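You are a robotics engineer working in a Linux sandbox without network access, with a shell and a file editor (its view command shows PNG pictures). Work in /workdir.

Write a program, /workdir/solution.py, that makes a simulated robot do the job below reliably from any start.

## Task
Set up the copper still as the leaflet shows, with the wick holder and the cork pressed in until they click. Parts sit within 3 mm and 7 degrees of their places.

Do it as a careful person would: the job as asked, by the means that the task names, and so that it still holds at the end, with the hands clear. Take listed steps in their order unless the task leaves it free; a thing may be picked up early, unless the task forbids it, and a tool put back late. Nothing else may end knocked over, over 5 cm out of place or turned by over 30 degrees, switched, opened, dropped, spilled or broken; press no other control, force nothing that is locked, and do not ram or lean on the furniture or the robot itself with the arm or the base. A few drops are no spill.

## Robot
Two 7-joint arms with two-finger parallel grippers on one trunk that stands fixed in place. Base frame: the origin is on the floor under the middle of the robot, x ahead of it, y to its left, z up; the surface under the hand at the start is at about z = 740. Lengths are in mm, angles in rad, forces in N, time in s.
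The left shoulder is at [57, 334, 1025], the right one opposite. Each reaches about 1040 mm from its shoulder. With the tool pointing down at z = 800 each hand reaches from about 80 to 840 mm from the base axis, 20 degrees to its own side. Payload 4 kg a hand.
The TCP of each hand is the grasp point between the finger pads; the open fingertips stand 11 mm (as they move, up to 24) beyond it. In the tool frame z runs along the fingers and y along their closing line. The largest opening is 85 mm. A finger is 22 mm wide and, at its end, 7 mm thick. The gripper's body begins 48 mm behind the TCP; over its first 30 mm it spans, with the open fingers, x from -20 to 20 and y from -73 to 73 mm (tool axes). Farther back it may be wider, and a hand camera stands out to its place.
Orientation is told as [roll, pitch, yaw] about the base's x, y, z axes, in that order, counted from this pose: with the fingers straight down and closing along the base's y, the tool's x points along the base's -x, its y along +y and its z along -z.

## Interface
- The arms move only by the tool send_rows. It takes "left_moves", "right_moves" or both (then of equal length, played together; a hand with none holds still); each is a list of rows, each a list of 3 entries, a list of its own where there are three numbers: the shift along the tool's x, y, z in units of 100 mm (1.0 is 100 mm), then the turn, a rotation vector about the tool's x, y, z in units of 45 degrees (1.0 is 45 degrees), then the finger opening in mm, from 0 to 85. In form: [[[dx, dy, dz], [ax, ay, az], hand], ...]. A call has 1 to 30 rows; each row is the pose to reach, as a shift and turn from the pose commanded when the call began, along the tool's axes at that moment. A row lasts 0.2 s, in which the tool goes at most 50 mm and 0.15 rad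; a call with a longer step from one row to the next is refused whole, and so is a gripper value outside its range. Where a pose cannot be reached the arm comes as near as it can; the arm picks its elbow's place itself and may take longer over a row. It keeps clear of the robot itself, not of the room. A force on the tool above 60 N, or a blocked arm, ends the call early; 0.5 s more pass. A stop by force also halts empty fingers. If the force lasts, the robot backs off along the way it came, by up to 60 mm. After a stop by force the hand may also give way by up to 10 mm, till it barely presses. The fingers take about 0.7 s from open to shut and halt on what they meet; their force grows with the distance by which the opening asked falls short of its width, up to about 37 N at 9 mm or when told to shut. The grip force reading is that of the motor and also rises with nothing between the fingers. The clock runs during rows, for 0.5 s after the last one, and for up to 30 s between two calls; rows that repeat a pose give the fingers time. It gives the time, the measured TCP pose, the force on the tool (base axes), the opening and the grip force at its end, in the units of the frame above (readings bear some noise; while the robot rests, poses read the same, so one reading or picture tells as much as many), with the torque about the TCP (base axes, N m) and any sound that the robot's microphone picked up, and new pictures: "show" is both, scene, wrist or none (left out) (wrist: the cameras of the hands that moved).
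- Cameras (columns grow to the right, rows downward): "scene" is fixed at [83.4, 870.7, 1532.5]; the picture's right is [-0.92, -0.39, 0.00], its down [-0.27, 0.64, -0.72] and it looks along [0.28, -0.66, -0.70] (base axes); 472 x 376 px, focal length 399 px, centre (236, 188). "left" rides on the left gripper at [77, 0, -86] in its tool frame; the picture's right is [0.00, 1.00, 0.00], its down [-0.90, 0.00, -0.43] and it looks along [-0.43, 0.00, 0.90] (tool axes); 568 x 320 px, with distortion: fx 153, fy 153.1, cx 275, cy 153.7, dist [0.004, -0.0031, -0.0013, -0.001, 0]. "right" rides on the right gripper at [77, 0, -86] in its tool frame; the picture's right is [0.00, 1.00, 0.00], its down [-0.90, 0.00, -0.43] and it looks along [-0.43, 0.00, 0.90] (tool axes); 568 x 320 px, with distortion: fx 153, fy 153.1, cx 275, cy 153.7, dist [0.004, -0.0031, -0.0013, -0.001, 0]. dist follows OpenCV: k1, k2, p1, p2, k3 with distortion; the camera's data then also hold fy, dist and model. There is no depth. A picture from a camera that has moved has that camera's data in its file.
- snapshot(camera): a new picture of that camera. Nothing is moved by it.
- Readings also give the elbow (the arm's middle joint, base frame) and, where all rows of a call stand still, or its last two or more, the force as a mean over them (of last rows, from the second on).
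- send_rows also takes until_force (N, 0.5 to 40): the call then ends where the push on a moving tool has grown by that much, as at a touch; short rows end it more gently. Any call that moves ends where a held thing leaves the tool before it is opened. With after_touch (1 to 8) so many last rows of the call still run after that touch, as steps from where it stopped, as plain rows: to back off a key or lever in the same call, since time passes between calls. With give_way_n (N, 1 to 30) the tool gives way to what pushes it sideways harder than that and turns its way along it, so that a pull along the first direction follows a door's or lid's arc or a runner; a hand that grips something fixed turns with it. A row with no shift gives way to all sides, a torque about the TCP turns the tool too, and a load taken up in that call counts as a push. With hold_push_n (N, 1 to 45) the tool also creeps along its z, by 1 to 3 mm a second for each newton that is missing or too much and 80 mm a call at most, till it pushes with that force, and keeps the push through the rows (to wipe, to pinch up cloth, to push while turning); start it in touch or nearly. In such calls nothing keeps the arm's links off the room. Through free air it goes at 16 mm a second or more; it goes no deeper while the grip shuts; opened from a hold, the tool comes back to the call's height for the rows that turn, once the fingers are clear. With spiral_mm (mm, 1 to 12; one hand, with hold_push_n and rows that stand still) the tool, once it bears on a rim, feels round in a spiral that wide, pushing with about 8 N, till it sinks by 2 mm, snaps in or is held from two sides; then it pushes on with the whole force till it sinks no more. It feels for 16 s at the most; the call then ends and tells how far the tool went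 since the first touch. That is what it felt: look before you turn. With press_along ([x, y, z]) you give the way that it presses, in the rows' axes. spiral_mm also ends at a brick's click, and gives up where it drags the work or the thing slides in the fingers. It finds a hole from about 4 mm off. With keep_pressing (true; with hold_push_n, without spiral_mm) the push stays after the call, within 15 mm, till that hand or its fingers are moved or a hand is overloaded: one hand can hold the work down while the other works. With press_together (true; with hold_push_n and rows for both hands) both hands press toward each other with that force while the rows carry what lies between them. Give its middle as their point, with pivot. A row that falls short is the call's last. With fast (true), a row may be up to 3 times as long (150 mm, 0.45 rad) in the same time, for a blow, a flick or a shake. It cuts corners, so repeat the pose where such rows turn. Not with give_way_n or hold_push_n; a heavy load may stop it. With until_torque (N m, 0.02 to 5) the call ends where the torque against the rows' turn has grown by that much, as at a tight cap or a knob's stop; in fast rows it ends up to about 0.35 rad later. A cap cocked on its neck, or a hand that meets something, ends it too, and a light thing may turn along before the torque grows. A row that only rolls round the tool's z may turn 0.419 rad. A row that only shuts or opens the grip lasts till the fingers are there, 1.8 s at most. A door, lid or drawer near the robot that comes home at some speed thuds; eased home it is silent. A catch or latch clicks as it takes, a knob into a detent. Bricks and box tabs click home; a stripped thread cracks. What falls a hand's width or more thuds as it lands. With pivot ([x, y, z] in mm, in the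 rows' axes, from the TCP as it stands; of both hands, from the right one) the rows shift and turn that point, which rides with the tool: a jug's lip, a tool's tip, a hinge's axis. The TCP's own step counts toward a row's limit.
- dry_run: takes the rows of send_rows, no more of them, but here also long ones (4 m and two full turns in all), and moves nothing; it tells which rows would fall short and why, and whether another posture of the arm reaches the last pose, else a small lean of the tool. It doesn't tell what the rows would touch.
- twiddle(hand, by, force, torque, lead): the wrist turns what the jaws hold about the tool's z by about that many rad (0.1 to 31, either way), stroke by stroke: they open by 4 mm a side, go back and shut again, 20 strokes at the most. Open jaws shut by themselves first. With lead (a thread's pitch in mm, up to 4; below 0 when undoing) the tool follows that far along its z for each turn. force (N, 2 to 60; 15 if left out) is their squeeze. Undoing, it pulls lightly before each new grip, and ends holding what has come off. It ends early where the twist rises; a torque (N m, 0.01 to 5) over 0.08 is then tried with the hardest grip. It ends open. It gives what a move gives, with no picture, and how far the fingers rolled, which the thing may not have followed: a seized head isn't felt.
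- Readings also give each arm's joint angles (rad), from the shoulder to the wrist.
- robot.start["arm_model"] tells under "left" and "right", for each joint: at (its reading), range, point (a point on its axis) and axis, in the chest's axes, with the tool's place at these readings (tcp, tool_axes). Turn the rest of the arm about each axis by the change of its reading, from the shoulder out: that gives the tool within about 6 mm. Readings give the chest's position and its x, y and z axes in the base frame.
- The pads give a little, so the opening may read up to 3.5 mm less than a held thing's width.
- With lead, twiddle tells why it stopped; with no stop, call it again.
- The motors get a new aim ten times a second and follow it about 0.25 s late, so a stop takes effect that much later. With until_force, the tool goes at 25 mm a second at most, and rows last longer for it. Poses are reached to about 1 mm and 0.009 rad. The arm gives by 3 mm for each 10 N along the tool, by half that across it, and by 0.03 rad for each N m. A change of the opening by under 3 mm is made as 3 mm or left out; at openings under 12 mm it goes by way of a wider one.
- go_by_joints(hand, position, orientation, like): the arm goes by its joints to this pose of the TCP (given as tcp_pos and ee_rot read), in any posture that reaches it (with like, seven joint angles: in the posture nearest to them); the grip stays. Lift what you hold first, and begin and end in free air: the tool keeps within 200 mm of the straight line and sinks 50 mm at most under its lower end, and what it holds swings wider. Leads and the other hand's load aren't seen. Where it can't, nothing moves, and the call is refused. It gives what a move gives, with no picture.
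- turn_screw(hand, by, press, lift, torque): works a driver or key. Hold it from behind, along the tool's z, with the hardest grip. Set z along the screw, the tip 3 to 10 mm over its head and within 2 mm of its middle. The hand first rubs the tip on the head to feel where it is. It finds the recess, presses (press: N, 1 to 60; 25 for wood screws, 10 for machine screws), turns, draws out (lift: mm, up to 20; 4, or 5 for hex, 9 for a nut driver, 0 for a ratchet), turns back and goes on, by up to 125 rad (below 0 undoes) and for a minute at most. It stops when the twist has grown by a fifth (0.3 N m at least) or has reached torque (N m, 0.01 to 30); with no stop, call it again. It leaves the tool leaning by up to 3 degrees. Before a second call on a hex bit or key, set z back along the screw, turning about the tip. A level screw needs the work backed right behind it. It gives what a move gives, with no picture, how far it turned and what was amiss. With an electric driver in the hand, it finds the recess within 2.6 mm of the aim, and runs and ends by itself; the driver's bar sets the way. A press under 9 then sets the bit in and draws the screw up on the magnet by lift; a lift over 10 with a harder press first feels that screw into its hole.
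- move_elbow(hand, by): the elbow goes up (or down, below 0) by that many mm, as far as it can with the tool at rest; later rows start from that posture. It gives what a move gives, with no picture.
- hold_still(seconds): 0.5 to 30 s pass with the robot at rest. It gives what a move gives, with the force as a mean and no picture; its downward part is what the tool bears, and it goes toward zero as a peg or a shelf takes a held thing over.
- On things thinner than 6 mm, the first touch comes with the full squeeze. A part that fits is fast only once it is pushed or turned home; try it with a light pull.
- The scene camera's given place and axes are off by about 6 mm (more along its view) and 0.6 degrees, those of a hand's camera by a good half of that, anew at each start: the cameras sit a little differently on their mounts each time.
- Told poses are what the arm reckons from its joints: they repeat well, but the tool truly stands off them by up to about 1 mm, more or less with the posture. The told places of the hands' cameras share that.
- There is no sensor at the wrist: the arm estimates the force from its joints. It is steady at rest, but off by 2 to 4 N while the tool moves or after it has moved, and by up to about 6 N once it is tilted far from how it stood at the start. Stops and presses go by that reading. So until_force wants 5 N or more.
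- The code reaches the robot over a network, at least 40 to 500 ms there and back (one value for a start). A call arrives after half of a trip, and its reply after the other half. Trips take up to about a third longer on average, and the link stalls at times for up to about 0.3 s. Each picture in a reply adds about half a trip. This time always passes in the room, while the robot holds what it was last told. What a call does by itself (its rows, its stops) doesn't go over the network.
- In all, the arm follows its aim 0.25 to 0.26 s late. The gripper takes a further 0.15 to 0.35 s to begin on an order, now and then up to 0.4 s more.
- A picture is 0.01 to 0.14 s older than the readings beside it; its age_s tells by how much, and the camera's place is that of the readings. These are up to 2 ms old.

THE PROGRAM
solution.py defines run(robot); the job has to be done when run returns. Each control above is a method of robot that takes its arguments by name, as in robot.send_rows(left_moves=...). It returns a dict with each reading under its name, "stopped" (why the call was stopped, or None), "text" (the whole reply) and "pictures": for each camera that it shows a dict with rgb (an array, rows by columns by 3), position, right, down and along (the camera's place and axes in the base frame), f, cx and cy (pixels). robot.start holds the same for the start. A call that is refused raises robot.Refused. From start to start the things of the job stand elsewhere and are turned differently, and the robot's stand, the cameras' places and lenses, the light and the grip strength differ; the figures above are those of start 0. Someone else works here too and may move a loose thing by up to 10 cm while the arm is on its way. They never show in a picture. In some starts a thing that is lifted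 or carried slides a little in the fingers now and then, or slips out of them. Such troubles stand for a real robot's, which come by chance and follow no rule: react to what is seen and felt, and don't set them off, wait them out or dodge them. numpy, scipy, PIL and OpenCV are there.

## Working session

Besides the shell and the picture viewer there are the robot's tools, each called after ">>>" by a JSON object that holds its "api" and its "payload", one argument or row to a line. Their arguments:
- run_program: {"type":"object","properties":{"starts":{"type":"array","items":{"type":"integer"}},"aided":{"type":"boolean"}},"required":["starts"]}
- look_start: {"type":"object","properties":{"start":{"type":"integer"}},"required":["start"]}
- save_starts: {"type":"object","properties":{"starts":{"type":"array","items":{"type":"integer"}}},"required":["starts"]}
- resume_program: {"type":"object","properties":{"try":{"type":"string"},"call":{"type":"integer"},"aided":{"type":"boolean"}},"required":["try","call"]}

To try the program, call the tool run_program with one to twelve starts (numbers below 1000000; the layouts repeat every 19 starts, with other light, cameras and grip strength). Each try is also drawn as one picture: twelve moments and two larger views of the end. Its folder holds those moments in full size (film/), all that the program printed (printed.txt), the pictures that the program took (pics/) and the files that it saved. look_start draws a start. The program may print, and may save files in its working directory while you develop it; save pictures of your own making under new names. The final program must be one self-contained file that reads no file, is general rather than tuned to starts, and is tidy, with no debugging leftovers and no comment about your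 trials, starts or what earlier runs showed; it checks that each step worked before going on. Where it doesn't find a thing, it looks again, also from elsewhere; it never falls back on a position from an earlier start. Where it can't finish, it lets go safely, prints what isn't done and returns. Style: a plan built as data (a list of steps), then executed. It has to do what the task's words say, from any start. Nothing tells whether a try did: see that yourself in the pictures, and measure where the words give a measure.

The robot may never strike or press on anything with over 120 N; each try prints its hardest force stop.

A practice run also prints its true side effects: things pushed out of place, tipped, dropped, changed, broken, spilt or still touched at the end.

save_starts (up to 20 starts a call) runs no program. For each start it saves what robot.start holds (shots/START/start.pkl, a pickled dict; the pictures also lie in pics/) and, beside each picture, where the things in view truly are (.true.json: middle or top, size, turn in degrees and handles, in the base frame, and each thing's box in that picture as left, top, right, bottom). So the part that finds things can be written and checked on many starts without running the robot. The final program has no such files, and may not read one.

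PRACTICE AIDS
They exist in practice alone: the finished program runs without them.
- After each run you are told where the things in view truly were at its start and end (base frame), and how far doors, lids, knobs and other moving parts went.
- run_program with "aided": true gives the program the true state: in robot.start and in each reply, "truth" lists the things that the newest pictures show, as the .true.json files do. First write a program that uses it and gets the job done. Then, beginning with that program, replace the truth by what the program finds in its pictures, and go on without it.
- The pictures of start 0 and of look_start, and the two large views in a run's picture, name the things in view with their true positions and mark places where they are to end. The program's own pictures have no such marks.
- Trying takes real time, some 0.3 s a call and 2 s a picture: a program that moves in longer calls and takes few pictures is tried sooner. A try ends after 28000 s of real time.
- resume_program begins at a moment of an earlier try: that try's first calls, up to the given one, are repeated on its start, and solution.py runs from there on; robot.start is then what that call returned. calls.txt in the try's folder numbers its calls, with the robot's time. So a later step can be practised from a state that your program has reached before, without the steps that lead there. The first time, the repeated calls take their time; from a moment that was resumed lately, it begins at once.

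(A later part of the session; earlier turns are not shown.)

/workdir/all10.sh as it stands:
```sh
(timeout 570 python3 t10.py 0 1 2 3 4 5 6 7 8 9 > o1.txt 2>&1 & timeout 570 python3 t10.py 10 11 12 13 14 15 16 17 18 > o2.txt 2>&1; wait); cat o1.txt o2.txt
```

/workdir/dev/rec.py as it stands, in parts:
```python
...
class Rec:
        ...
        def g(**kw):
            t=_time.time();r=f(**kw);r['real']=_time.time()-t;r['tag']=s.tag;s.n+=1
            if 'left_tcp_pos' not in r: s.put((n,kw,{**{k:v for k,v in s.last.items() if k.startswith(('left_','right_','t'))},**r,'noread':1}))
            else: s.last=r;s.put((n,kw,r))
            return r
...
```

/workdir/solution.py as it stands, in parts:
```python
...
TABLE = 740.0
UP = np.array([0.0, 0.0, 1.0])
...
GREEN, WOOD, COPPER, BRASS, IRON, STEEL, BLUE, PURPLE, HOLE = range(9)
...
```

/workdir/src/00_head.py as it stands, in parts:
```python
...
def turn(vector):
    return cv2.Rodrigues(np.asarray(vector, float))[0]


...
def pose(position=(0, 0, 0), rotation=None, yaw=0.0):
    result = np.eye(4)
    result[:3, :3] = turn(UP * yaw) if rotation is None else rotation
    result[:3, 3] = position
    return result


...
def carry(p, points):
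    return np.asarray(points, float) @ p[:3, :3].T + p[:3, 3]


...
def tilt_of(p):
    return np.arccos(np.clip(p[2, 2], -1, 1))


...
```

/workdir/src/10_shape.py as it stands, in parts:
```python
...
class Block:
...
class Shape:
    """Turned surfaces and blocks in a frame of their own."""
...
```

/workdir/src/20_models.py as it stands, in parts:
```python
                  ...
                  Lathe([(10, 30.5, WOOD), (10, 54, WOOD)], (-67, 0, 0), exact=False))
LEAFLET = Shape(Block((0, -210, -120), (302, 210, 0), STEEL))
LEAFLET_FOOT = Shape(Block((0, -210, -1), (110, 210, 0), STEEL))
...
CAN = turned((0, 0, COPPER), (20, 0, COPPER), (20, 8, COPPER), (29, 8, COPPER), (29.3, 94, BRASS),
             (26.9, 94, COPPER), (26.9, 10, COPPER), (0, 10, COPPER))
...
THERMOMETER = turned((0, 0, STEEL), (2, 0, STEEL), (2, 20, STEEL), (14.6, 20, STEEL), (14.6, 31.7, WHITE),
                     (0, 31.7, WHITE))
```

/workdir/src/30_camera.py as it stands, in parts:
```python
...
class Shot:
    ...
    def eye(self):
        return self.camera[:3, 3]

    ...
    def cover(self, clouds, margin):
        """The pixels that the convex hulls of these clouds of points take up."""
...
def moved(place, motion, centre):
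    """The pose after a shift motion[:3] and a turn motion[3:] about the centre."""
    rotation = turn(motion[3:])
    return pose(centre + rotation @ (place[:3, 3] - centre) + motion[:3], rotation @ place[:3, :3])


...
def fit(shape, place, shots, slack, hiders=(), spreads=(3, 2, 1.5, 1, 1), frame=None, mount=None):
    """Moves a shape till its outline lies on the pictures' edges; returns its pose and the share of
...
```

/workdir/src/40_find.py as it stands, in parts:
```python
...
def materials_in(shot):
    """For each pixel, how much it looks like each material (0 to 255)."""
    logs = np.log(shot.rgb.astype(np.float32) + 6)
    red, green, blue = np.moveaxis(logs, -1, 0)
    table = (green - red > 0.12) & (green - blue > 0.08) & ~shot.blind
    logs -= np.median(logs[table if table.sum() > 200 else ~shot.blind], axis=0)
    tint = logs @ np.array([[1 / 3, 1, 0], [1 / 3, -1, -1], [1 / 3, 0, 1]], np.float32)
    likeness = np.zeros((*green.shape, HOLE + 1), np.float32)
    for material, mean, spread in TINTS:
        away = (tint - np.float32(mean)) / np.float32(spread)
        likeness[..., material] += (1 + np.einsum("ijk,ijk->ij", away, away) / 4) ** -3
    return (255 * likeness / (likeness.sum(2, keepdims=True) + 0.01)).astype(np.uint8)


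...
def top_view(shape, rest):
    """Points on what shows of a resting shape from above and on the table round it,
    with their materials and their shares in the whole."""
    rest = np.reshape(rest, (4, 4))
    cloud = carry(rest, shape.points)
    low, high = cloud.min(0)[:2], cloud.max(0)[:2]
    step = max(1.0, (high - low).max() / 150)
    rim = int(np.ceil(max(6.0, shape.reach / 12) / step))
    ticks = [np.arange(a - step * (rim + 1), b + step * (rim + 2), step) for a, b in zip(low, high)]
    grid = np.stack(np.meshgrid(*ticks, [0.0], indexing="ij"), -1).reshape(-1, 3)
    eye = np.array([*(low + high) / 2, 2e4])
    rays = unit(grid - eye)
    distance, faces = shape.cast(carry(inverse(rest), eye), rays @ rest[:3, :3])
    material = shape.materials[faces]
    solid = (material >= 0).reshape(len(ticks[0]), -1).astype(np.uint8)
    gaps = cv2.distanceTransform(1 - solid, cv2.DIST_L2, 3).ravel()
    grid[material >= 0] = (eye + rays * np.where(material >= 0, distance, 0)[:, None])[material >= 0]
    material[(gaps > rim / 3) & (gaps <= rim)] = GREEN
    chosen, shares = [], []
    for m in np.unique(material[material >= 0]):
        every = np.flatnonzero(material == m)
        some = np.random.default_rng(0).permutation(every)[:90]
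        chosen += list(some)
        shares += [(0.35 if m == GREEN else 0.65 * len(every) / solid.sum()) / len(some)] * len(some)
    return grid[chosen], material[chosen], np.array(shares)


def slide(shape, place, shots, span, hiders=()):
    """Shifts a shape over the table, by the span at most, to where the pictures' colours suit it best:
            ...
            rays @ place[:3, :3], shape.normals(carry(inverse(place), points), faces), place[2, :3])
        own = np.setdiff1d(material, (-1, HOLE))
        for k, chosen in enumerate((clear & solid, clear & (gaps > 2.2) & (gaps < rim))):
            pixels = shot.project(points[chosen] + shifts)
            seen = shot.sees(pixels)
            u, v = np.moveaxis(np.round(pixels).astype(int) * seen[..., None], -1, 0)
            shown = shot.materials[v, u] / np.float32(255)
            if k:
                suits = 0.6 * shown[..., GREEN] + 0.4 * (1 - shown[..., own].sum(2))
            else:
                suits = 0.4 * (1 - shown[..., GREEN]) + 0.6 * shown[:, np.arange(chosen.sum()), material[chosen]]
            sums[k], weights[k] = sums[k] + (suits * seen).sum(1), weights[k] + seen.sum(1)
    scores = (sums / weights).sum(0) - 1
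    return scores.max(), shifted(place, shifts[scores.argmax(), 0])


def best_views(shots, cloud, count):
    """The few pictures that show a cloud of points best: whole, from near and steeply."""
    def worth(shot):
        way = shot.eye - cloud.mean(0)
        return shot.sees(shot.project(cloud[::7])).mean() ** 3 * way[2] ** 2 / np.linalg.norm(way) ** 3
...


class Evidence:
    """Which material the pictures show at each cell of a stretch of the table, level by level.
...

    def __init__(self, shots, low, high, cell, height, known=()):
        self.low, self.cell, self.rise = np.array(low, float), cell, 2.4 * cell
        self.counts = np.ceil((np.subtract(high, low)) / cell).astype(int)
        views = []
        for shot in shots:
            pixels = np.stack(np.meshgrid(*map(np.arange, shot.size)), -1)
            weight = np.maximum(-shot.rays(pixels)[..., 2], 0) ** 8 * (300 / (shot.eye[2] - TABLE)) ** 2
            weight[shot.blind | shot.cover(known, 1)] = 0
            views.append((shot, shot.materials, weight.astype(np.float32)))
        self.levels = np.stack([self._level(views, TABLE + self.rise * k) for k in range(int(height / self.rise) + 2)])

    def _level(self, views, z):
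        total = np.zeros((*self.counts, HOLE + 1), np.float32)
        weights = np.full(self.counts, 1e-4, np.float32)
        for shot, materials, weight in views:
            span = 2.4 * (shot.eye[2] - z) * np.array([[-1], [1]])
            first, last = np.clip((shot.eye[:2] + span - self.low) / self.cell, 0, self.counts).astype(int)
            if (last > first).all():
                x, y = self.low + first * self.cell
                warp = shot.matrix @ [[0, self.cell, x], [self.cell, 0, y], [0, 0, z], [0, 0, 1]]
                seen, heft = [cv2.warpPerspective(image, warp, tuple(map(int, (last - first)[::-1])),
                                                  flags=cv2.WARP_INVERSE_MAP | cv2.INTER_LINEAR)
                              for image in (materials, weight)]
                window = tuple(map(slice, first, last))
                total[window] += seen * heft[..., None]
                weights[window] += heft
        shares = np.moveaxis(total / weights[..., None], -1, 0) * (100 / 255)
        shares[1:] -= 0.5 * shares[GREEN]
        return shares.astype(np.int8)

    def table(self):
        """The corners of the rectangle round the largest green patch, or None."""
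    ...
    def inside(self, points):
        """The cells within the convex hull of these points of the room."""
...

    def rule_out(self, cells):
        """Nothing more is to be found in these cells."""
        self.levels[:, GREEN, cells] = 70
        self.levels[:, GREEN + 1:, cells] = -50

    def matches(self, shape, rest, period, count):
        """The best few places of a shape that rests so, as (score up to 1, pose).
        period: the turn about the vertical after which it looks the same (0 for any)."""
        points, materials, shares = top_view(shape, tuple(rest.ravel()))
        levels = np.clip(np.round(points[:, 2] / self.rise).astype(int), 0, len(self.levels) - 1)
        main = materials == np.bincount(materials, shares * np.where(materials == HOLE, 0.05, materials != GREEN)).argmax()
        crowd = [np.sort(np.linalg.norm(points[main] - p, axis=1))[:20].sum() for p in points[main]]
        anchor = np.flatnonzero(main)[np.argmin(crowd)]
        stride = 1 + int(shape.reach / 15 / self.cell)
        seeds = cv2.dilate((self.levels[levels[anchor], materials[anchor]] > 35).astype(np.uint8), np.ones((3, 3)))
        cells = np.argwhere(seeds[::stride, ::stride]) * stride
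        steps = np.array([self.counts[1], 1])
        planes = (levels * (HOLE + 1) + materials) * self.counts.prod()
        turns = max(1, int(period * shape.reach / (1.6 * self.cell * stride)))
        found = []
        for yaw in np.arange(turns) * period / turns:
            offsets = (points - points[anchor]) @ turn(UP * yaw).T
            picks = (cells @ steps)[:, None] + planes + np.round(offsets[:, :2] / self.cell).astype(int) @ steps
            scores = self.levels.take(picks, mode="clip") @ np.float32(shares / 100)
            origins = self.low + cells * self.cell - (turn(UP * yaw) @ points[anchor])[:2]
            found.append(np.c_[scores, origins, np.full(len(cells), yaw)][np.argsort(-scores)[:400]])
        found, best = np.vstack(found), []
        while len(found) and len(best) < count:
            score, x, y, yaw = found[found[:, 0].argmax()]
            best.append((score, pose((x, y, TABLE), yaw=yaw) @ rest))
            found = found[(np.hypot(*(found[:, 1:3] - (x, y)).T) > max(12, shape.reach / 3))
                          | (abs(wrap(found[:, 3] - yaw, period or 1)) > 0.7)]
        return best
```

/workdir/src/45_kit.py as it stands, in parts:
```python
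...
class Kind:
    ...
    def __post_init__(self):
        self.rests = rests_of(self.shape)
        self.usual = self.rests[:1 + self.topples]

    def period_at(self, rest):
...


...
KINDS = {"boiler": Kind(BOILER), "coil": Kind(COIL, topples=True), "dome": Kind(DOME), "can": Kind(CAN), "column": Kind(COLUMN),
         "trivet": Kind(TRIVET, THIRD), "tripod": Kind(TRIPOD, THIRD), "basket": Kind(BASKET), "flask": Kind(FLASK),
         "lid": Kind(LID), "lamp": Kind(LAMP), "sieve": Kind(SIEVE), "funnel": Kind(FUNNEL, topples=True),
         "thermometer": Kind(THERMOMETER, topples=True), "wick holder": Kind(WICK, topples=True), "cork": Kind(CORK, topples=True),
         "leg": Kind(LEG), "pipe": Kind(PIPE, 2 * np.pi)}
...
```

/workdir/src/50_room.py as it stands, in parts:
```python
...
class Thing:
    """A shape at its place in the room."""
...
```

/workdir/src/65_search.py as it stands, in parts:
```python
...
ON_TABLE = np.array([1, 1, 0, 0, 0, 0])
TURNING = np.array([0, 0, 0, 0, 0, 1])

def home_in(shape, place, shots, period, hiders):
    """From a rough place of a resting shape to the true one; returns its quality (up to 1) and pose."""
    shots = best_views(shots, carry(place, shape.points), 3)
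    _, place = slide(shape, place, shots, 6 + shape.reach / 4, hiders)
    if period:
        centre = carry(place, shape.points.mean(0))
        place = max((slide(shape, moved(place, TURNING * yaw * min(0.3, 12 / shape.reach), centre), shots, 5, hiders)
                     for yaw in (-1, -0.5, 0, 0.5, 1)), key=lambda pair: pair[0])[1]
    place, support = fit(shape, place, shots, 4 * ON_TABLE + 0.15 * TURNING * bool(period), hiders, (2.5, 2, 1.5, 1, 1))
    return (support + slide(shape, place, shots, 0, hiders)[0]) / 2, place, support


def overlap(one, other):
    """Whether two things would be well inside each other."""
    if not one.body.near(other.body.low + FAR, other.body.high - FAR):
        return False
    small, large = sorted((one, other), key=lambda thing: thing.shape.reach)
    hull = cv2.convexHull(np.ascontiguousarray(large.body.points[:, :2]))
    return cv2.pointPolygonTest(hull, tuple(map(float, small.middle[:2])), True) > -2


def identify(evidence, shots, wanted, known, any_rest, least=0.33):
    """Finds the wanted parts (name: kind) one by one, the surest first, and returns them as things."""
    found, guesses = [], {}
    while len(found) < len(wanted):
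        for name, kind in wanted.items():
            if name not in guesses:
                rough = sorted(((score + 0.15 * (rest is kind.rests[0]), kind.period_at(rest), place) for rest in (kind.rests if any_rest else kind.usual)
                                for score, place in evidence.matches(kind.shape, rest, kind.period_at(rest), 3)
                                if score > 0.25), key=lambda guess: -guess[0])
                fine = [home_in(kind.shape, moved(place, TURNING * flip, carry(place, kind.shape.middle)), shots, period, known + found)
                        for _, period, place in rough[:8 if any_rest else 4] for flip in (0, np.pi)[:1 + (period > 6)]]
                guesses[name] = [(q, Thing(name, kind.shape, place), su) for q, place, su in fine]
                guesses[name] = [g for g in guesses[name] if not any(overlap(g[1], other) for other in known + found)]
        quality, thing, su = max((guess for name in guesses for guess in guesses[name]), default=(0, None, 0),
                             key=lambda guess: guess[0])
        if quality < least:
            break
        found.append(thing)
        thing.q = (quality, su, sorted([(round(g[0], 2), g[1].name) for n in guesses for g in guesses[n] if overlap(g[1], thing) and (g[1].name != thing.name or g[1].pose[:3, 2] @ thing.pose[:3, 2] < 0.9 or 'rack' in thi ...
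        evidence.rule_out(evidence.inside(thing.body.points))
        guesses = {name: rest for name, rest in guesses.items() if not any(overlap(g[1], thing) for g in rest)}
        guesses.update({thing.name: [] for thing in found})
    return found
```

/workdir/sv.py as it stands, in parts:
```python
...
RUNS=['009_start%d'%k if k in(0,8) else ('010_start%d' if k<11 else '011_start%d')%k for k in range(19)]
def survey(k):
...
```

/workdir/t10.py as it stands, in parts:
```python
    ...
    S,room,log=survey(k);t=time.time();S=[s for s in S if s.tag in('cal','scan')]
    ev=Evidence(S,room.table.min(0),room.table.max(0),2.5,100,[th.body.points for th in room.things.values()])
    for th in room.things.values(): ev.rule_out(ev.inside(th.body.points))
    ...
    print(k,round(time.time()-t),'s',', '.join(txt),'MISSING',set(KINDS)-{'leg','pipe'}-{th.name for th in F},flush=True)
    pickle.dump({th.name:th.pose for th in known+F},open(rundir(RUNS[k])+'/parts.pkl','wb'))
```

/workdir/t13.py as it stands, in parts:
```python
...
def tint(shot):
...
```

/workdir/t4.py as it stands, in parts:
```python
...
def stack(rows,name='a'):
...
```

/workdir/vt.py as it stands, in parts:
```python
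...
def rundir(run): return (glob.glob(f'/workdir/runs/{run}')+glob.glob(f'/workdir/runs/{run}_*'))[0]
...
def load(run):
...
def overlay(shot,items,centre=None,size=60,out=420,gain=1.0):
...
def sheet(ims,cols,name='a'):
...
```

```bash
cd /workdir && sed -i 's/self.usual = self.rests\[:1 + self.topples\]/self.usual = [rest for rest in self.rests if tilt_of(rest) < (1.7 if self.topples else 0.1)]/' src/45_kit.py && cat > t14.py <<'E'
from sv import *
pal=np.array([(60,130,60),(110,160,210),(40,80,200),(30,210,230),(70,70,70),(180,180,180),(255,255,255),(220,80,20),(200,60,160),(0,0,0)])
ims=[]
for k in map(int,sys.argv[1:]):
    S,room,log=survey(k);P=pickle.load(open(rundir(RUNS[k])+'/parts.pkl','rb'))
    ev=Evidence([s for s in S if s.tag in('cal','scan')],room.table.min(0),room.table.max(0),2.5,20,[th.body.points for th in room.things.values()])
    L=np.maximum(ev.levels[3],0)/100.
    im=np.zeros((280,490,3),'u1');a=np.clip(np.tensordot(L,pal,(0,0)),0,255).astype('u1')[:280,:490];im[:a.shape[0],:a.shape[1]]=a
    im=cv2.resize(im[::-1,::-1],None,fx=1.6,fy=1.6)
    for n,p in P.items():
        if n in KINDS: c=(carry(p,KINDS[n].shape.middle)[:2]-ev.low)/2.5;cv2.putText(im,n[:4],(int((490-c[1])*1.6),int((280-c[0])*1.6)),0,.4,(255,255,0))
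    cv2.putText(im,str(k),(5,130),0,.8,(255,255,255));ims.append(im[100:])
sheet(ims,2)
E
python3 t10.py 5 8 15 17; python3 t14.py 4 7 10 13 5 8
```

```text
5 19 s triv 0.48, trip 0.44 MISSING {'thermometer'}
8 22 s wick 0.62/0.59wic, triv 0.37 MISSING {'thermometer'}
15 20 s triv 0.46 MISSING {'thermometer'}
17 20 s coil 0.47, triv 0.44 MISSING {'thermometer'}
```

View /workdir/v/a.png

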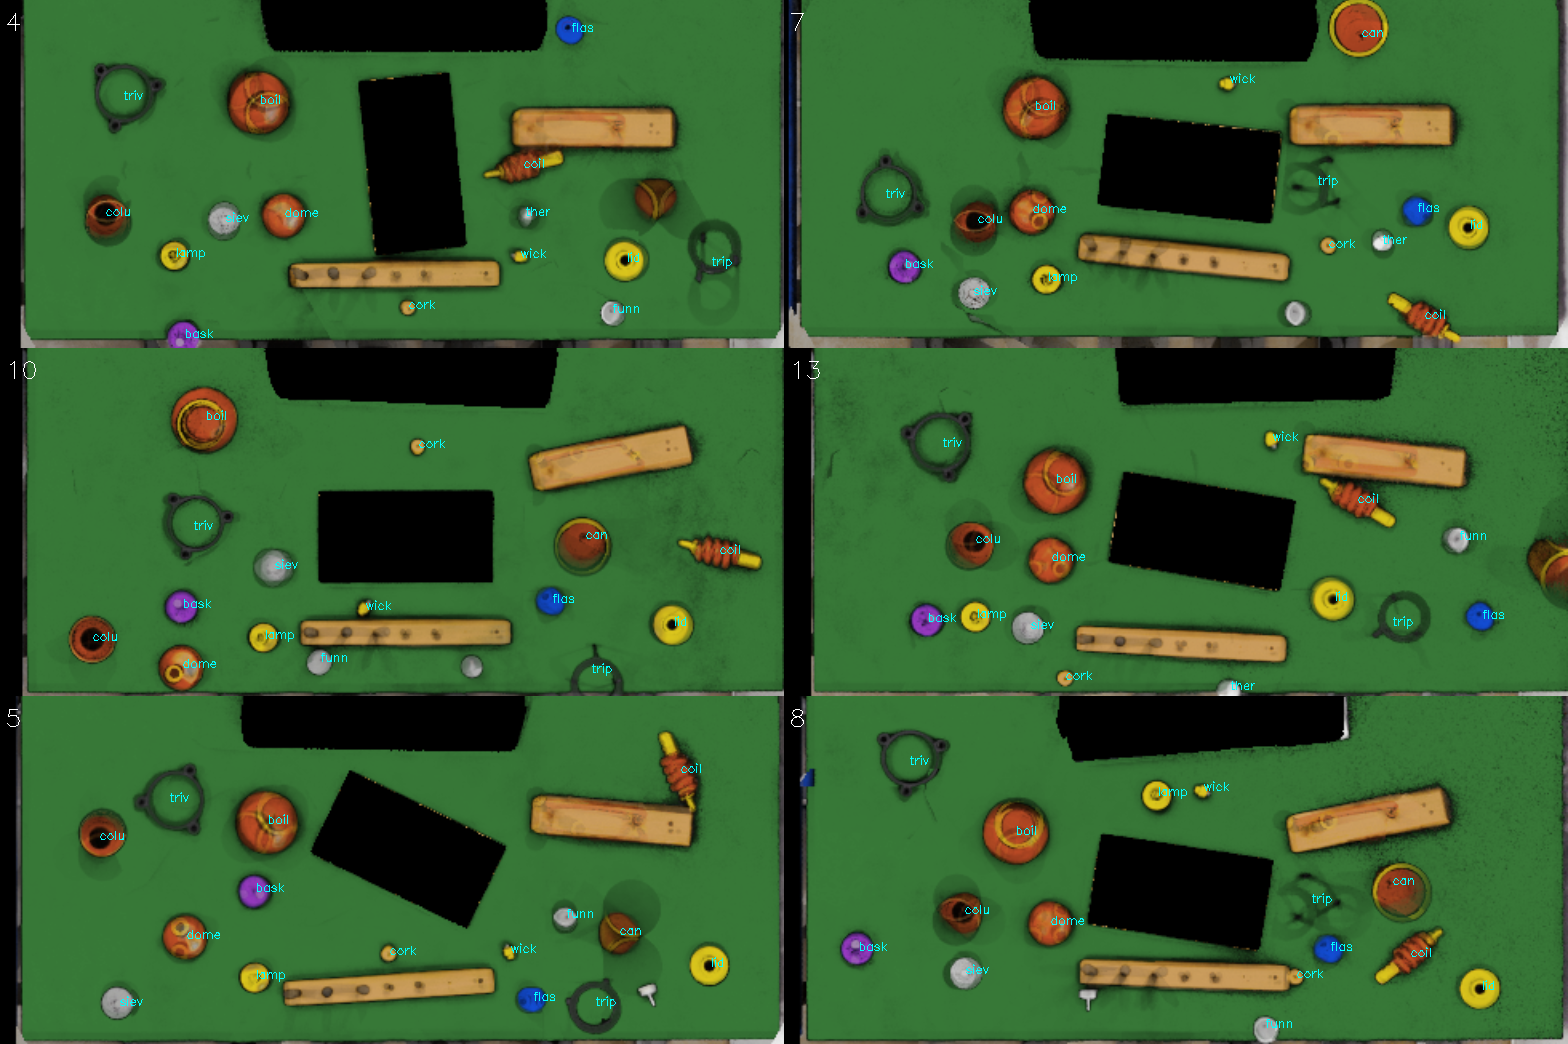

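```bash
cd /workdir && python3 - <<'E'
p='src/40_find.py';s=open(p).read()
s=s.replace('''        self.levels = np.stack([self._level(views, TABLE + self.rise * k) for k in range(int(height / self.rise) + 2)])
''','''        self.levels = np.stack([self._level(views, TABLE + self.rise * k) for k in range(int(height / self.rise) + 2)])
        self.ground = np.ones(self.counts, bool)      # where the middle of a thing may be
''')
s=s.replace('''        self.levels[:, GREEN + 1:, cells] = -50
''','''        self.levels[:, GREEN + 1:, cells] = -50
        self.ground[cells] = False
''')
s=s.replace('''        cells = np.argwhere(seeds[::stride, ::stride]) * stride
''','''        seeded = np.argwhere(seeds[::stride, ::stride]) * stride
''')
s=s.replace('''            offsets = (points - points[anchor]) @ turn(UP * yaw).T
''','''            offsets = (points - points[anchor]) @ turn(UP * yaw).T
            middle = np.round(offsets[materials != GREEN, :2].mean(0) / self.cell).astype(int)
            cells = seeded[self.ground.take((seeded + middle) @ steps, mode="clip")]
''')
s=s.replace("> 35).astype(np.uint8), np.ones((3, 3)))","> 25).astype(np.uint8), np.ones((3, 3)))")
open(p,'w').write(s)
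p='src/65_search.py';s=open(p).read()
s=s.replace("if score > 0.25","if score > 0.15")
open(p,'w').write(s)
p='t10.py';s=open(p).read()
s=s.replace("room.table.min(0),room.table.max(0),2.5,100,[th.body.points for th in room.things.values()])","room.table.min(0)-40,room.table.max(0)+40,2.5,100,[th.body.points for th in room.things.values()])\n    room.table=ev.table();ev.ground=ev.inside(room.table);print(room.table.min(0),room.table.max(0)-room.table.min(0),end=' ')")
open(p,'w').write(s)
E
bash all10.sh
```

```text
[ 197.82 -478.35] [ 699.22 1197.11] 0 23 s wick 0.55/0.5wic, triv 0.45 MISSING {'funnel'}
[ 248.5 -576.5] [ 692.5 1195. ] 1 24 s pipe 0.56/0.5pip, wick 0.55/0.52wic, coil 0.47, triv 0.42, can 0.39, trip 0.38 MISSING {'funnel'}
[ 299.  -577.5] [ 697.5 1197.5] 2 25 s wick 0.62/0.59wic, triv 0.45, coil 0.45, can 0.45 MISSING {'funnel'}
[ 299.24 -525.98] [ 695.  1197.5] 3 23 s wick 0.53/0.51wic, triv 0.44 MISSING {'funnel'}
[ 251.11 -529.91] [ 700. 1200.] 4 23 s pipe 0.53/0.48pip, wick 0.61/0.55wic, trip 0.48 MISSING {'funnel'}
[ 297.5 -628. ] [ 697.5 1197.5] 5 25 s triv 0.48, trip 0.44 MISSING {'funnel', 'thermometer'}
[ 300. -579.] [ 697.5 1197.5] 6 25 s colu 0.47, coil 0.46, triv 0.41 MISSING {'funnel'}
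[ 248.72 -582.2 ] [ 699.2  1203.52] 7 25 s can 0.45, coil 0.45 MISSING {'funnel'}
[ 399.5 -526. ] [ 697.5 1195. ] 8 24 s wick 0.62/0.59wic, triv 0.37 MISSING {'thermometer'}
[ 297.25 -581.12] [ 699.39 1202.7 ] 9 25 s triv 0.47, trip 0.46, can 0.41 MISSING set()
[ 399.5 -677.5] [ 695. 1195.] 10 25 s trip 0.46, funn 0.43/0.37fun t62 D17 MISSING {'thermometer'}
[ 252.  -479.5] [ 695. 1200.] 11 20 s cork 0.50 t90, triv 0.45 MISSING {'funnel'}
[ 249.5 -576.5] [ 695. 1195.] 12 22 s can 0.46, trip 0.45, triv 0.44 MISSING {'funnel'}
[ 399.5 -476. ] [ 695. 1195.] 13 25 s wick 0.59/0.55wic, coil 0.45, triv 0.43 MISSING {'funnel', 'can'}
[ 249.5 -628. ] [ 700.  1197.5] 14 26 s triv 0.47 MISSING {'funnel'}
[ 351.5 -627. ] [ 695.  1197.5] 15 24 s triv 0.46 MISSING {'thermometer'}
[ 347.1  -532.28] [ 697.5 1202.5] 16 25 s coil 0.46, can 0.44, triv 0.42, funn 0.36/0.36fun t62, trip 0.33 MISSING set()
[ 251. -628.] [ 697.5 1197.5] 17 26 s coil 0.45, triv 0.44 MISSING {'thermometer', 'funnel'}
[ 252.  -624.5] [ 695.  1192.5] 18 25 s triv 0.45 MISSING {'funnel'}
```

```bash
cd /workdir && cat > t15.py <<'E'
from sv import *
for k,n in ((0,'funnel'),(5,'thermometer')):
    S,room,log=survey(k);S=[s for s in S if s.tag in('cal','scan')]
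    ev=Evidence(S,room.table.min(0)-40,room.table.max(0)+40,2.5,100,[th.body.points for th in room.things.values()])
    room.table=ev.table();ev.ground=ev.inside(room.table)
    for th in room.things.values(): ev.rule_out(ev.inside(th.body.points))
    kd=KINDS[n]
    for r in kd.usual:
        for sc,p in ev.matches(kd.shape,r,kd.period_at(r),5):
            q,p2,su=home_in(kd.shape,p,S,kd.period_at(r),[])
            print(n,round(np.degrees(tilt_of(r))),round(sc,2),p[:2,3],round(q,2),round(su,2),p2[:2,3])
E
python3 t15.py
```

```text
funnel 0 0.69 [893.5 554. ] 0.15 0.17 [883.34 561.61]
funnel 0 0.69 [893.5 541.5] 0.15 0.17 [881.72 548.47]
funnel 0 0.69 [893.5 584. ] 0.16 0.1 [882.52 595.41]
funnel 0 0.69 [893.5 519. ] 0.13 0.13 [882.83 529.39]
funnel 0 0.68 [893.5 566.5] 0.14 0.14 [883.15 578.1 ]
funnel 62 0.65 [279.94 341.39] 0.3 0.36 [281.59 341.85]
funnel 62 0.63 [293.74 350.85] 0.3 0.33 [284.82 353.57]
funnel 62 0.62 [274.85 328.55] 0.35 0.44 [289.88 322.39]
funnel 62 0.62 [291.54 319.88] 0.36 0.43 [295.22 318.8 ]
funnel 62 0.62 [312.14 349.74] 0.26 0.34 [317.42 348.27]
thermometer 0 0.66 [ 300.04 -617.43] 0.14 0.07 [ 317.38 -604.61]
thermometer 0 0.64 [ 310.04 -624.93] 0.11 0.07 [ 318.24 -611.88]
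thermometer 0 0.59 [ 322.54 -627.43] 0.09 0.06 [ 321.06 -617.31]
thermometer 0 0.58 [ 297.54 -604.93] 0.06 0.05 [ 302.84 -616.27]
thermometer 0 0.51 [ 312.54 -612.43] 0.08 0.03 [ 313.45 -624.91]
thermometer 58 0.56 [ 302.92 -586.06] 0.08 0.05 [ 306.49 -581.99]
thermometer 58 0.5 [ 313.68 -593.28] 0.06 0.04 [ 311.26 -584.79]
thermometer 58 0.47 [ 340.52 -618.45] 0.11 0.12 [ 358.27 -629.5 ]
thermometer 58 0.46 [ 292.26 -594.11] 0.06 0.08 [ 303.09 -579.16]
thermometer 58 0.45 [ 502.92 -268.56] 0.29 0.43 [ 508.54 -263.71]
thermometer 90 0.83 [986.66 478.74] 0.03 0.06 [986.99 482.01]
thermometer 90 0.83 [991.89 490.6 ] -0.03 0.04 [993.81 494.21]
thermometer 90 0.82 [994.94 504.05] -0.03 0.11 [989.49 512.77]
thermometer 90 0.81 [985.17 520.94] 0.03 0.07 [979.43 533.17]
thermometer 90 0.8 [992.49 511.04] -0.02 0.04 [989.55 526.55]
```

```bash
cd /workdir && python3 - <<'E'
p='src/40_find.py';s=open(p).read()
s=s.replace("shares += [(0.35 if m == GREEN else 0.65 * len(every) / solid.sum()) / len(some)] * len(some)","shares += [(1 if m == GREEN else len(every) / solid.sum()) / len(some)] * len(some)")
s=s.replace('''            scores = self.levels.take(picks, mode="clip") @ np.float32(shares / 100)
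''','''            scores = (self.levels.take(picks, mode="clip") @ parts).clip(0).prod(1)
''')
s=s.replace('''        found = []
        for yaw in np.arange(turns)''','''        parts = np.float32(np.c_[materials == GREEN, materials != GREEN] * shares[:, None] / 100)
        found = []
        for yaw in np.arange(turns)''')
s=s.replace("self.levels[:, GREEN, cells] = 70","self.levels[:, GREEN, cells] = 80")
open(p,'w').write(s)
p='src/65_search.py';s=open(p).read()
s=s.replace("if score > 0.15","if score > 0.05").replace("score + 0.15 * (rest","score + 0.2 * (rest")
open(p,'w').write(s)
E
python3 t15.py
```

```text
funnel 0 0.43 [388.5 -21. ] 0.76 0.83 [390.32 -18.76]
funnel 0 0.41 [296. 344.] 0.23 0.29 [307.52 339.6 ]
funnel 0 0.37 [896. -86.] 0.17 0.2 [ 884.84 -100.77]
funnel 0 0.35 [891. 544.] 0.15 0.15 [882.05 556.87]
funnel 0 0.34 [891.  586.5] 0.16 0.09 [882.81 598.15]
funnel 62 0.37 [279.94 341.39] 0.3 0.36 [281.59 341.85]
funnel 62 0.34 [274.52 327.55] 0.35 0.43 [293.61 319.58]
funnel 62 0.34 [368.33 -10.31] 0.48 0.51 [364.79   2.34]
funnel 62 0.33 [407.14  -7.76] 0.43 0.44 [419.06 -14.88]
funnel 62 0.32 [288.98 351.02] 0.3 0.35 [282.77 344.8 ]
thermometer 0 0.36 [ 305.04 -609.93] 0.06 0.02 [ 309.46 -621.75]
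thermometer 0 0.31 [ 320.04 -622.43] 0.12 0.07 [ 318.11 -609.01]
thermometer 0 0.28 [ 305.04 -622.43] 0.12 0.07 [ 317.91 -609.55]
thermometer 0 0.22 [ 297.54 -599.93] 0.03 0.04 [ 303.38 -611.7 ]
thermometer 0 0.21 [ 332.54 -627.43] 0.09 0.06 [ 321.28 -617.42]
thermometer 58 0.28 [ 310.89 -588.54] 0.07 0.06 [ 309.01 -584.13]
thermometer 58 0.23 [ 335.89 -608.54] 0.14 0.12 [ 354.2  -618.55]
thermometer 58 0.22 [ 502.92 -268.56] 0.29 0.43 [ 508.54 -263.71]
thermometer 58 0.22 [ 514.49 -294.24] 0.32 0.44 [ 518.24 -299.33]
thermometer 58 0.22 [ 513.02 -278.45] 0.28 0.41 [ 520.62 -279.49]
thermometer 90 0.7 [986.66 478.74] 0.03 0.06 [986.99 482.01]
thermometer 90 0.69 [989.39 493.1 ] -0.01 0.07 [990.28 490.56]
thermometer 90 0.67 [985.17 520.94] 0.03 0.07 [979.43 533.17]
thermometer 90 0.67 [990.78 506.23] -0.04 0.08 [991.39 505.31]
thermometer 90 0.65 [991.77 510.27] -0.04 0.04 [988.85 527.83]
```

```bash
cd /workdir && python3 - <<'E'
p='src/40_find.py';s=open(p).read()
a=s.index("    def __init__(self, shots, low, high, cell");b=s.index("    def _level")
s=s[:a]+'''    def __init__(self, shots, low, high, cell, height, known=(), table=None):
        self.low, self.cell, self.rise = np.array(low, float), cell, 2.4 * cell
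        self.counts = np.ceil((np.subtract(high, low)) / cell).astype(int)
        views = []
        for shot in shots:
            rays = shot.rays(np.stack(np.meshgrid(*map(np.arange, shot.size)), -1))
            steep, above = np.maximum(-rays[..., 2], 0.01), shot.eye[2] - TABLE
            weight = steep ** 8 * (300 / above) ** 2
            weight[shot.blind | shot.cover([thing.body.points for thing in known], 1)] = 0
            materials = shot.materials
            if table is not None:      # the walls tell nothing
                lands = shot.eye[:2] + rays[..., :2] * (above / steep)[..., None]
                materials = materials * ((lands > table.min(0) + (-200, 9)) & (lands < table.max(0) - 9)).all(2)[..., None]
            views.append((shot, materials, weight.astype(np.float32)))
        self.levels = np.stack([self._level(views, TABLE + self.rise * k) for k in range(int(height / self.rise) + 2)])
        self.ground = np.ones(self.counts, bool) if table is None else self.inside(table)      # for a thing's middle
        for thing in known:
            self.rule_out(self.inside(thing.body.points))

'''+s[b:]
open(p,'w').write(s)
p='t10.py';s=open(p).read()
a=s.index("    ev=Evidence");b=s.index("    known=")
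s=s[:a]+"    ev=Evidence(S,room.table.min(0)-(50,0),room.table.max(0),2.5,100,room.things.values(),room.table)\n"+s[b:]
open(p,'w').write(s)
E
sed -i 's/\[th.body.points for th in room.things.values()\]/room.things.values()/' t14.py; bash all10.sh
```

```text
0 23 s wick 0.56/0.51wic, triv 0.45 MISSING set()
1 24 s pipe 0.56/0.5pip, coil 0.46, wick 0.46, triv 0.42, can 0.39, trip 0.38 MISSING set()
2 25 s wick 0.62/0.59wic, triv 0.45, coil 0.45, can 0.45 MISSING set()
3 21 s wick 0.53/0.48wic, triv 0.44, trip 0.38 MISSING set()
4 24 s wick 0.61/0.55wic, trip 0.48 MISSING {'can', 'coil'}
5 23 s triv 0.48, trip 0.44 MISSING {'thermometer'}
6 26 s colu 0.47, coil 0.46, triv 0.41 MISSING set()
7 21 s coil 0.43 MISSING set()
8 24 s wick 0.62/0.59wic, triv 0.37 MISSING {'thermometer'}
9 21 s triv 0.47, trip 0.46, can 0.41 MISSING set()
10 28 s wick 0.52/0.47wic, trip 0.46 MISSING {'thermometer'}
11 23 s cork 0.50 t90, triv 0.45 MISSING set()
12 24 s can 0.46, trip 0.45, triv 0.44 MISSING set()
13 22 s wick 0.59/0.55wic, triv 0.43 MISSING {'coil', 'can'}
14 24 s triv 0.47 MISSING set()
15 22 s triv 0.46 MISSING {'thermometer'}
16 24 s coil 0.46, can 0.43, triv 0.42, trip 0.33 MISSING set()
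17 26 s triv 0.44 MISSING {'thermometer'}
18 25 s triv 0.45 MISSING set()
```

```bash
cd /workdir && cat > t15.py <<'E'
from sv import *
for k,ns in ((4,('can','coil')),(5,('thermometer',)),(10,('thermometer',)),(13,('coil',))):
    S,room,log=survey(k);S=[s for s in S if s.tag in('cal','scan')];P=pickle.load(open(rundir(RUNS[k])+'/parts.pkl','rb'))
    kn=list(room.things.values())+[Thing(n,{**KINDS,**RACKS}[n].shape,p) for n,p in P.items() if n not in room.things]
    ev=Evidence(S,room.table.min(0)-(50,0),room.table.max(0),2.5,100,room.things.values(),room.table)
    for t in kn: ev.rule_out(ev.inside(t.body.points))
    for n in ns:
      kd=KINDS[n]
      for r in kd.usual:
        for sc,p in ev.matches(kd.shape,r,kd.period_at(r),3):
            q,p2,su=home_in(kd.shape,p,S,kd.period_at(r),kn)
            print(k,n,round(np.degrees(tilt_of(r))),round(sc,2),carry(p,kd.shape.middle)[:2],round(q,2),round(su,2),carry(p2,kd.shape.middle)[:2])
E
python3 t15.py
```

```text
4 can 0 0.15 [ 518.92 -113.65] 0.16 0.2 [ 523.24 -109.72]
4 can 0 0.12 [ 533.92 -128.65] 0.16 0.22 [ 534.93 -143.91]
4 can 0 0.07 [513.92 -93.65] 0.15 0.18 [522.56 -85.64]
4 coil 0 0.2 [472.16 291.54] 0.33 0.51 [471.39 287.73]
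4 coil 0 0.18 [ 462.16 -323.46] 0.24 0.39 [ 461.95 -323.51]
4 coil 0 0.16 [ 487.16 -313.46] 0.16 0.25 [ 486.96 -318.25]
4 coil 90 0.25 [ 524.97 -118.95] 0.48 0.6 [ 525.61 -117.77]
4 coil 90 0.24 [ 525.71 -111.  ] 0.3 0.28 [ 524.41 -110.27]
4 coil 90 0.21 [ 529.74 -107.52] 0.3 0.31 [ 523.5  -110.35]
5 thermometer 0 0.02 [ 377.57 -417.43] 0.28 0.34 [ 376.82 -418.6 ]
5 thermometer 0 0.0 [ 367.57 -404.93] 0.26 0.29 [ 377.65 -416.67]
5 thermometer 0 0.0 [ 380.07 -404.93] 0.26 0.27 [ 378.96 -415.57]
5 thermometer 58 0.17 [ 301.01 -596.29] 0.08 0.08 [ 301.21 -594.66]
5 thermometer 58 0.15 [ 294.89 -591.92] 0.1 0.12 [ 299.99 -598.51]
5 thermometer 58 0.14 [ 387.47 -422.24] 0.41 0.44 [ 387.03 -421.61]
5 thermometer 90 0.39 [ 911.33 -230.33] 0.27 0.17 [ 907.03 -227.91]
5 thermometer 90 0.39 [ 923.83 -230.33] 0.23 0.21 [ 931.1  -228.39]
5 thermometer 90 0.38 [ 302.39 -563.8 ] 0.18 0.17 [ 305.18 -563.18]
10 thermometer 0 0.5 [1012.07 -319.43] 0.26 0.25 [1011.39 -319.86]
10 thermometer 0 0.44 [ 999.57 -319.43] 0.26 0.25 [1011.08 -320.13]
10 thermometer 0 0.13 [ 987.07 -316.93] 0.32 0.23 [ 993.36 -318.91]
10 thermometer 58 0.29 [1007.23 -326.84] 0.23 0.26 [1007.27 -321.42]
10 thermometer 58 0.25 [1017.58 -327.96] 0.19 0.24 [1020.14 -321.02]
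10 thermometer 58 0.25 [ 999.92 -325.62] 0.19 0.17 [1004.94 -324.11]
10 thermometer 90 0.33 [ 432.37 -184.41] 0.27 0.27 [ 430.01 -180.7 ]
10 thermometer 90 0.32 [ 404.39 -633.3 ] 0.1 0.09 [ 407.14 -630.84]
10 thermometer 90 0.32 [ 440.97 -195.37] 0.21 0.24 [ 437.52 -197.89]
13 coil 0 0.16 [635.55 300.45] 0.27 0.29 [634.67 300.87]
13 coil 0 0.15 [565.55 370.45] 0.22 0.3 [564.56 370.83]
13 coil 0 0.12 [690.55 285.45] 0.24 0.25 [691.01 284.75]
13 coil 90 0.29 [ 698.71 -141.08] 0.44 0.51 [ 703.31 -137.19]
13 coil 90 0.22 [ 702.22 -134.6 ] 0.3 0.3 [ 703.09 -138.29]
13 coil 90 0.22 [ 708.98 -130.11] 0.29 0.26 [ 707.27 -132.17]
```

```bash
cd /workdir && cat > t16.py <<'E'
from sv import *
S,room,log=survey(4);S=[s for s in S if s.tag in('cal','scan')]
ev=Evidence(S,room.table.min(0)-(50,0),room.table.max(0),2.5,100,room.things.values(),room.table)
pts,mat,sh=top_view(CAN,tuple(np.eye(4).ravel()))
c=np.round((pts[:,:2]+(477,-326)-ev.low)/2.5).astype(int);lv=np.round(pts[:,2]/6).astype(int)
for m in set(mat): k=mat==m;print(m,sh[k].sum(),ev.levels[lv[k],:,c[k,0],c[k,1]].mean(0))
print(ev.matches(CAN,np.eye(4),0,8))
ims=[]
for k,xy,z in((10,(432,-184),20),(10,(456,53),20),(5,(387,-422),15),(8,(478,205),15),(17,None,15),(15,None,15)):
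    S,room,log=survey(k)
    if xy is None: continue
    for s in best_views(S,np.array([[*xy,740+z]]*8)+np.random.randn(8,3)*8,6): ims.append(overlay(s,[],centre=(*xy,740+z),size=60,out=240))
sheet(ims,6)
E
python3 t16.py | cut -c1-150 | grep -v '^  *\[' 
```

```text
0 1.0 [ 56.41 -27.5  -15.79 -24.02 -25.49 -27.88 -27.96 -25.68 -27.96 -11.07]
2 0.8438074237412716 [ 0.04  0.88 21.99 13.58  0.14  0.    0.    0.01  0.   55.83]
3 0.15619257625872834 [ 0.09  8.58  9.69 62.43 -0.03  0.39  0.2   0.1  -0.03  4.01]
[(np.float64(0.2044619768857956), array([[  1.  ,   0.  ,   0.  , 448.92],
```

View /workdir/v/a.png

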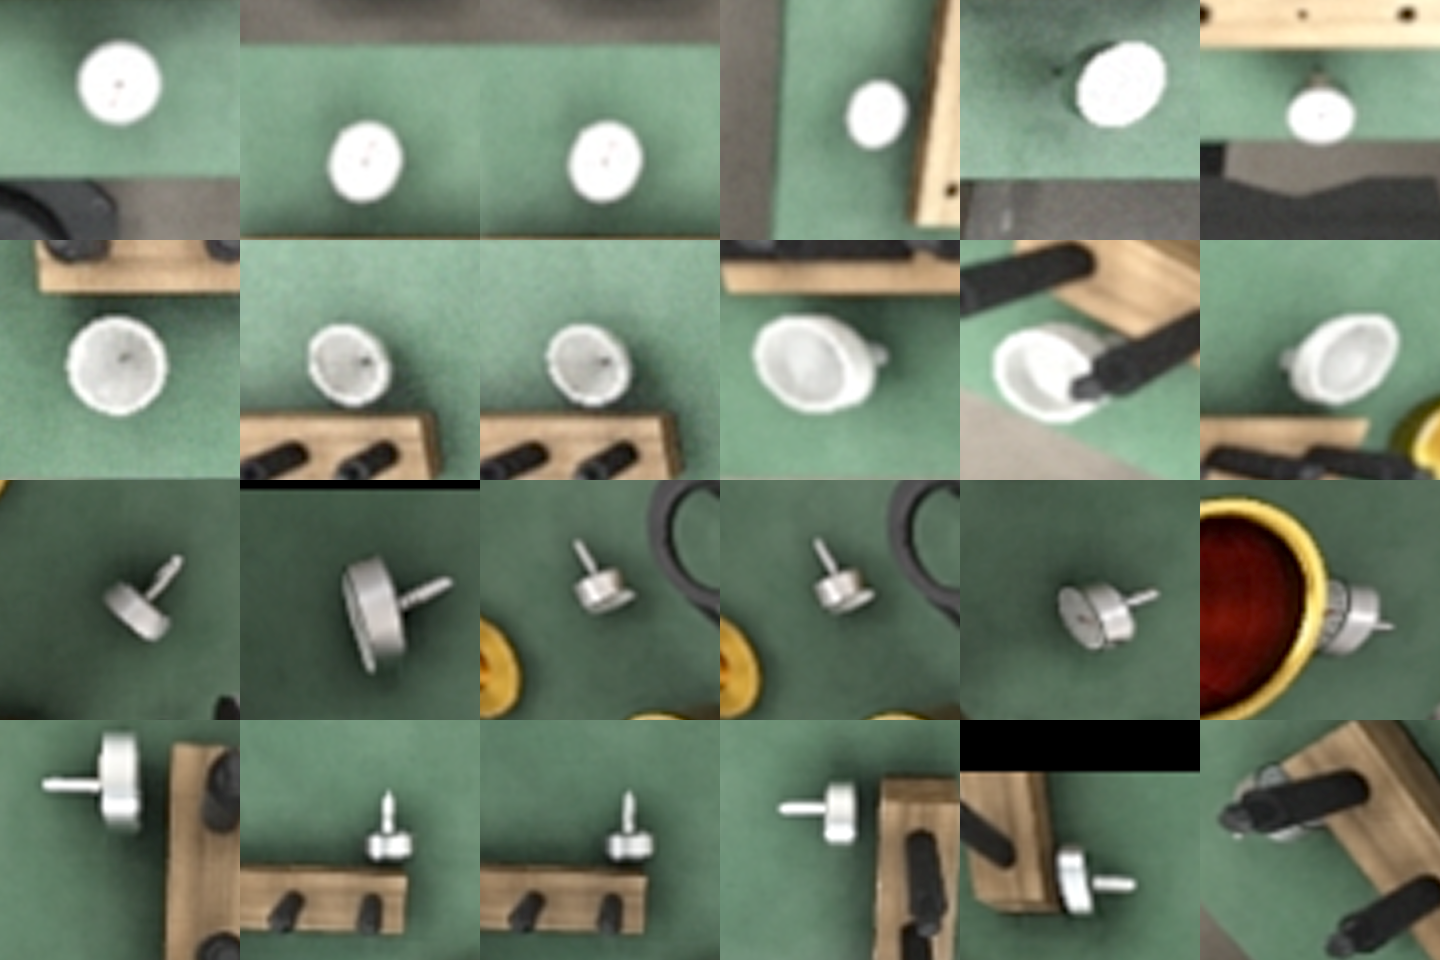

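```bash
cd /workdir && python3 - <<'E'
p='src/40_find.py';s=open(p).read()
s=s.replace('''    likeness = np.zeros(''','''    tint[shot.rgb.min(2) > 243] = (1.15, 0.33, 0.25)      # glare
    likeness = np.zeros(''')
s=s.replace('''    return (255 * likeness / (likeness.sum(2, keepdims=True) + 0.01)).astype(np.uint8)''','''    likeness /= likeness.sum(2, keepdims=True) + 0.01
    likeness[..., COPPER] += 0.5 * likeness[..., HOLE]
    likeness[..., STEEL] += 0.5 * likeness[..., WHITE]
    return (255 * likeness).astype(np.uint8)''')
s=s.replace("0.4 * (1 - shown[..., own].sum(2))","0.4 * (1 - shown[..., own].max(2, initial=0))")
open(p,'w').write(s)
p='src/20_models.py';s=open(p).read()
s=s.replace("LEAFLET = Shape(Block((0, -210, -120), (302, 210, 0), STEEL))","LEAFLET = Shape(Block((0, -210, -220), (302, 210, 0), STEEL))")
open(p,'w').write(s)
p='src/65_search.py';s=open(p).read()
a=s.index("def home_in");b=s.index("def overlap")
s=s[:a]+'''def home_in(shape, place, shots, period, hiders):
    """From a rough place of a resting shape to the true one; returns its quality (up to 1) and pose."""
    shots = best_views(shots, carry(place, shape.points), 3)
    suits, place = slide(shape, place, shots, 6 + shape.reach / 4, hiders)
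    if suits < 0.15:
        return 0.0, place, 0
    if period:
        centre = carry(place, shape.points.mean(0))
        place = max((slide(shape, moved(place, TURNING * yaw * min(0.3, 12 / shape.reach), centre), shots, 5, hiders)
                     for yaw in (-1, -0.5, 0, 0.5, 1)), key=lambda pair: pair[0])[1]
    place, support = fit(shape, place, shots, 4 * ON_TABLE + 0.15 * TURNING * bool(period), hiders, (2.5, 2, 1.5, 1, 1))
    return (support + slide(shape, place, shots, 0, hiders)[0]) / 2, place, support


'''+s[b:]
a=s.index("                rough = sorted");b=s.index("                guesses[name] = [(q")
s=s[:a]+'''                fine = [home_in(kind.shape, moved(place, TURNING * flip, carry(place, kind.shape.middle)), shots,
                                kind.period_at(rest), known + found)
                        for rest in (kind.rests if any_rest else kind.usual)
                        for score, place in evidence.matches(kind.shape, rest, kind.period_at(rest), 3) if score > 0.04
                        for flip in (0, np.pi)[:1 + (kind.period_at(rest) > 6)]]
'''+s[b:]
s=s.replace("for q, place, su in fine]","for q, place, su in fine if q > least]")
s=s.replace("        guesses = {name: rest for name, rest in guesses.items() if not any(overlap(g[1], thing) for g in rest)}\n","""        left = {name: [g for g in rest if not overlap(g[1], thing)] for name, rest in guesses.items()}
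        guesses = {name: rest for name, rest in left.items() if max((g[0] for g in rest), default=0) > 0.42}
""")
open(p,'w').write(s)
E
bash all10.sh
```

```text
0 41 s wick 0.57/0.53wic, triv 0.45 MISSING set()
1 31 s wick 0.55/0.52wic, can 0.43, triv 0.42, trip 0.39 MISSING set()
2 19 s wick 0.62/0.58wic, coil 0.47, triv 0.45, can 0.45 MISSING set()
3 32 s wick 0.53/0.5wic, triv 0.44, trip 0.38 MISSING set()
4 20 s pipe 0.52/0.47pip, wick 0.61/0.55wic, trip 0.48 MISSING set()
5 41 s triv 0.48, ther 0.44/0.38the t58, trip 0.44 MISSING set()
6 31 s colu 0.48, triv 0.41 MISSING set()
7 22 s coil 0.45 MISSING set()
8 58 s wick 0.62/0.59wic, triv 0.41 MISSING {'thermometer'}
9 26 s triv 0.47, trip 0.46, can 0.45 MISSING set()
10 20 s wick 0.52/0.47wic, trip 0.46 MISSING set()
11 23 s wick 0.60/0.54wic, cork 0.50 t90, triv 0.45 MISSING set()
12 24 s trip 0.45, triv 0.44 MISSING set()
13 42 s wick 0.60/0.55wic, coil 0.45, triv 0.43, can 0.39 D53 MISSING set()
14 22 s triv 0.47 MISSING set()
15 52 s triv 0.46, ther 0.37/0.35the t58 MISSING set()
16 30 s can 0.48, coil 0.46, triv 0.42, trip 0.34 MISSING set()
17 43 s ther 0.68 t58, coil 0.46, triv 0.44 MISSING set()
18 46 s triv 0.45 MISSING set()
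```

```bash
cd /workdir && cat > t16.py <<'E'
from sv import *
ims=[]
for k,xy in((5,(387,-422)),(8,(472,205)),(15,None),(17,None)):
    S,room,log=survey(k);P=pickle.load(open(rundir(RUNS[k])+'/parts.pkl','rb'));sh=THERMOMETER
    if xy is None: xy=carry(P['thermometer'],sh.middle)[:2]
    c=[]
    for r in KINDS['thermometer'].usual[1:]:
        for y in np.arange(10)*.628:
            p=pose(yaw=y)@r;p[:3,3]+=np.r_[xy-carry(p,sh.middle)[:2],740];c.append(home_in(sh,p,S,6.3,[]))
    c.sort(key=lambda x:-x[0]);print(k,[(round(q,2),round(su,2),round(np.degrees(tilt_of(p)))) for q,p,su in c[:6]])
    V=best_views(S,carry(c[0][1],sh.points),6)
    p,su=fit(sh,c[0][1],V,[3,3,3,.3,.3,.3],spreads=(2,2,1.5,1.5,1,1,1));print(su,np.degrees(tilt_of(p)),carry(p,sh.points)[:,2].min())
    for s in V: ims.append(overlay(s,[(sh,p)],size=45,out=260))
sheet(ims,6)
E
python3 t16.py
```

```text
5 [(np.float64(0.66), np.float64(0.67), 90), (np.float64(0.63), np.float64(0.67), 90), (np.float64(0.54), np.float64(0.54), 90), (np.float64(0.54), np.float64(0.53), 90), (np.float64(0.47), np.float64(0.55), 58), (np.float64(0.47), np.float64(0.55), 58)]
0.7235332444738558 89.95969673630373 742.1351127922403
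8 [(np.float64(0.69), np.float64(0.79), 90), (np.float64(0.68), np.float64(0.75), 90), (np.float64(0.5), np.float64(0.6), 58), (np.float64(0.48), np.float64(0.58), 58), (np.float64(0.46), np.float64(0.57), 90), (np.float64(0.45), np.float64(0.56), 90)]
0.7819268541349955 92.70546757419595 740.4706267558544
15 [(np.float64(0.45), np.float64(0.52), 90), (np.float64(0.41), np.float64(0.45), 90), (np.float64(0.41), np.float64(0.45), 90), (np.float64(0.4), np.float64(0.4), 90), (np.float64(0.38), np.float64(0.37), 90), (np.float64(0.37), np.float64(0.44), 58)]
0.6969587695783639 86.43726290182373 742.4574712629628
17 [(np.float64(0.71), np.float64(0.76), 58), (np.float64(0.7), np.float64(0.76), 58), (np.float64(0.67), np.float64(0.7), 58), (np.float64(0.51), np.float64(0.48), 90), (np.float64(0.51), np.float64(0.47), 90), (np.float64(0.5), np.float64(0.47), 90)]
0.7928731113061993 60.887533983948195 741.7098773015763
```

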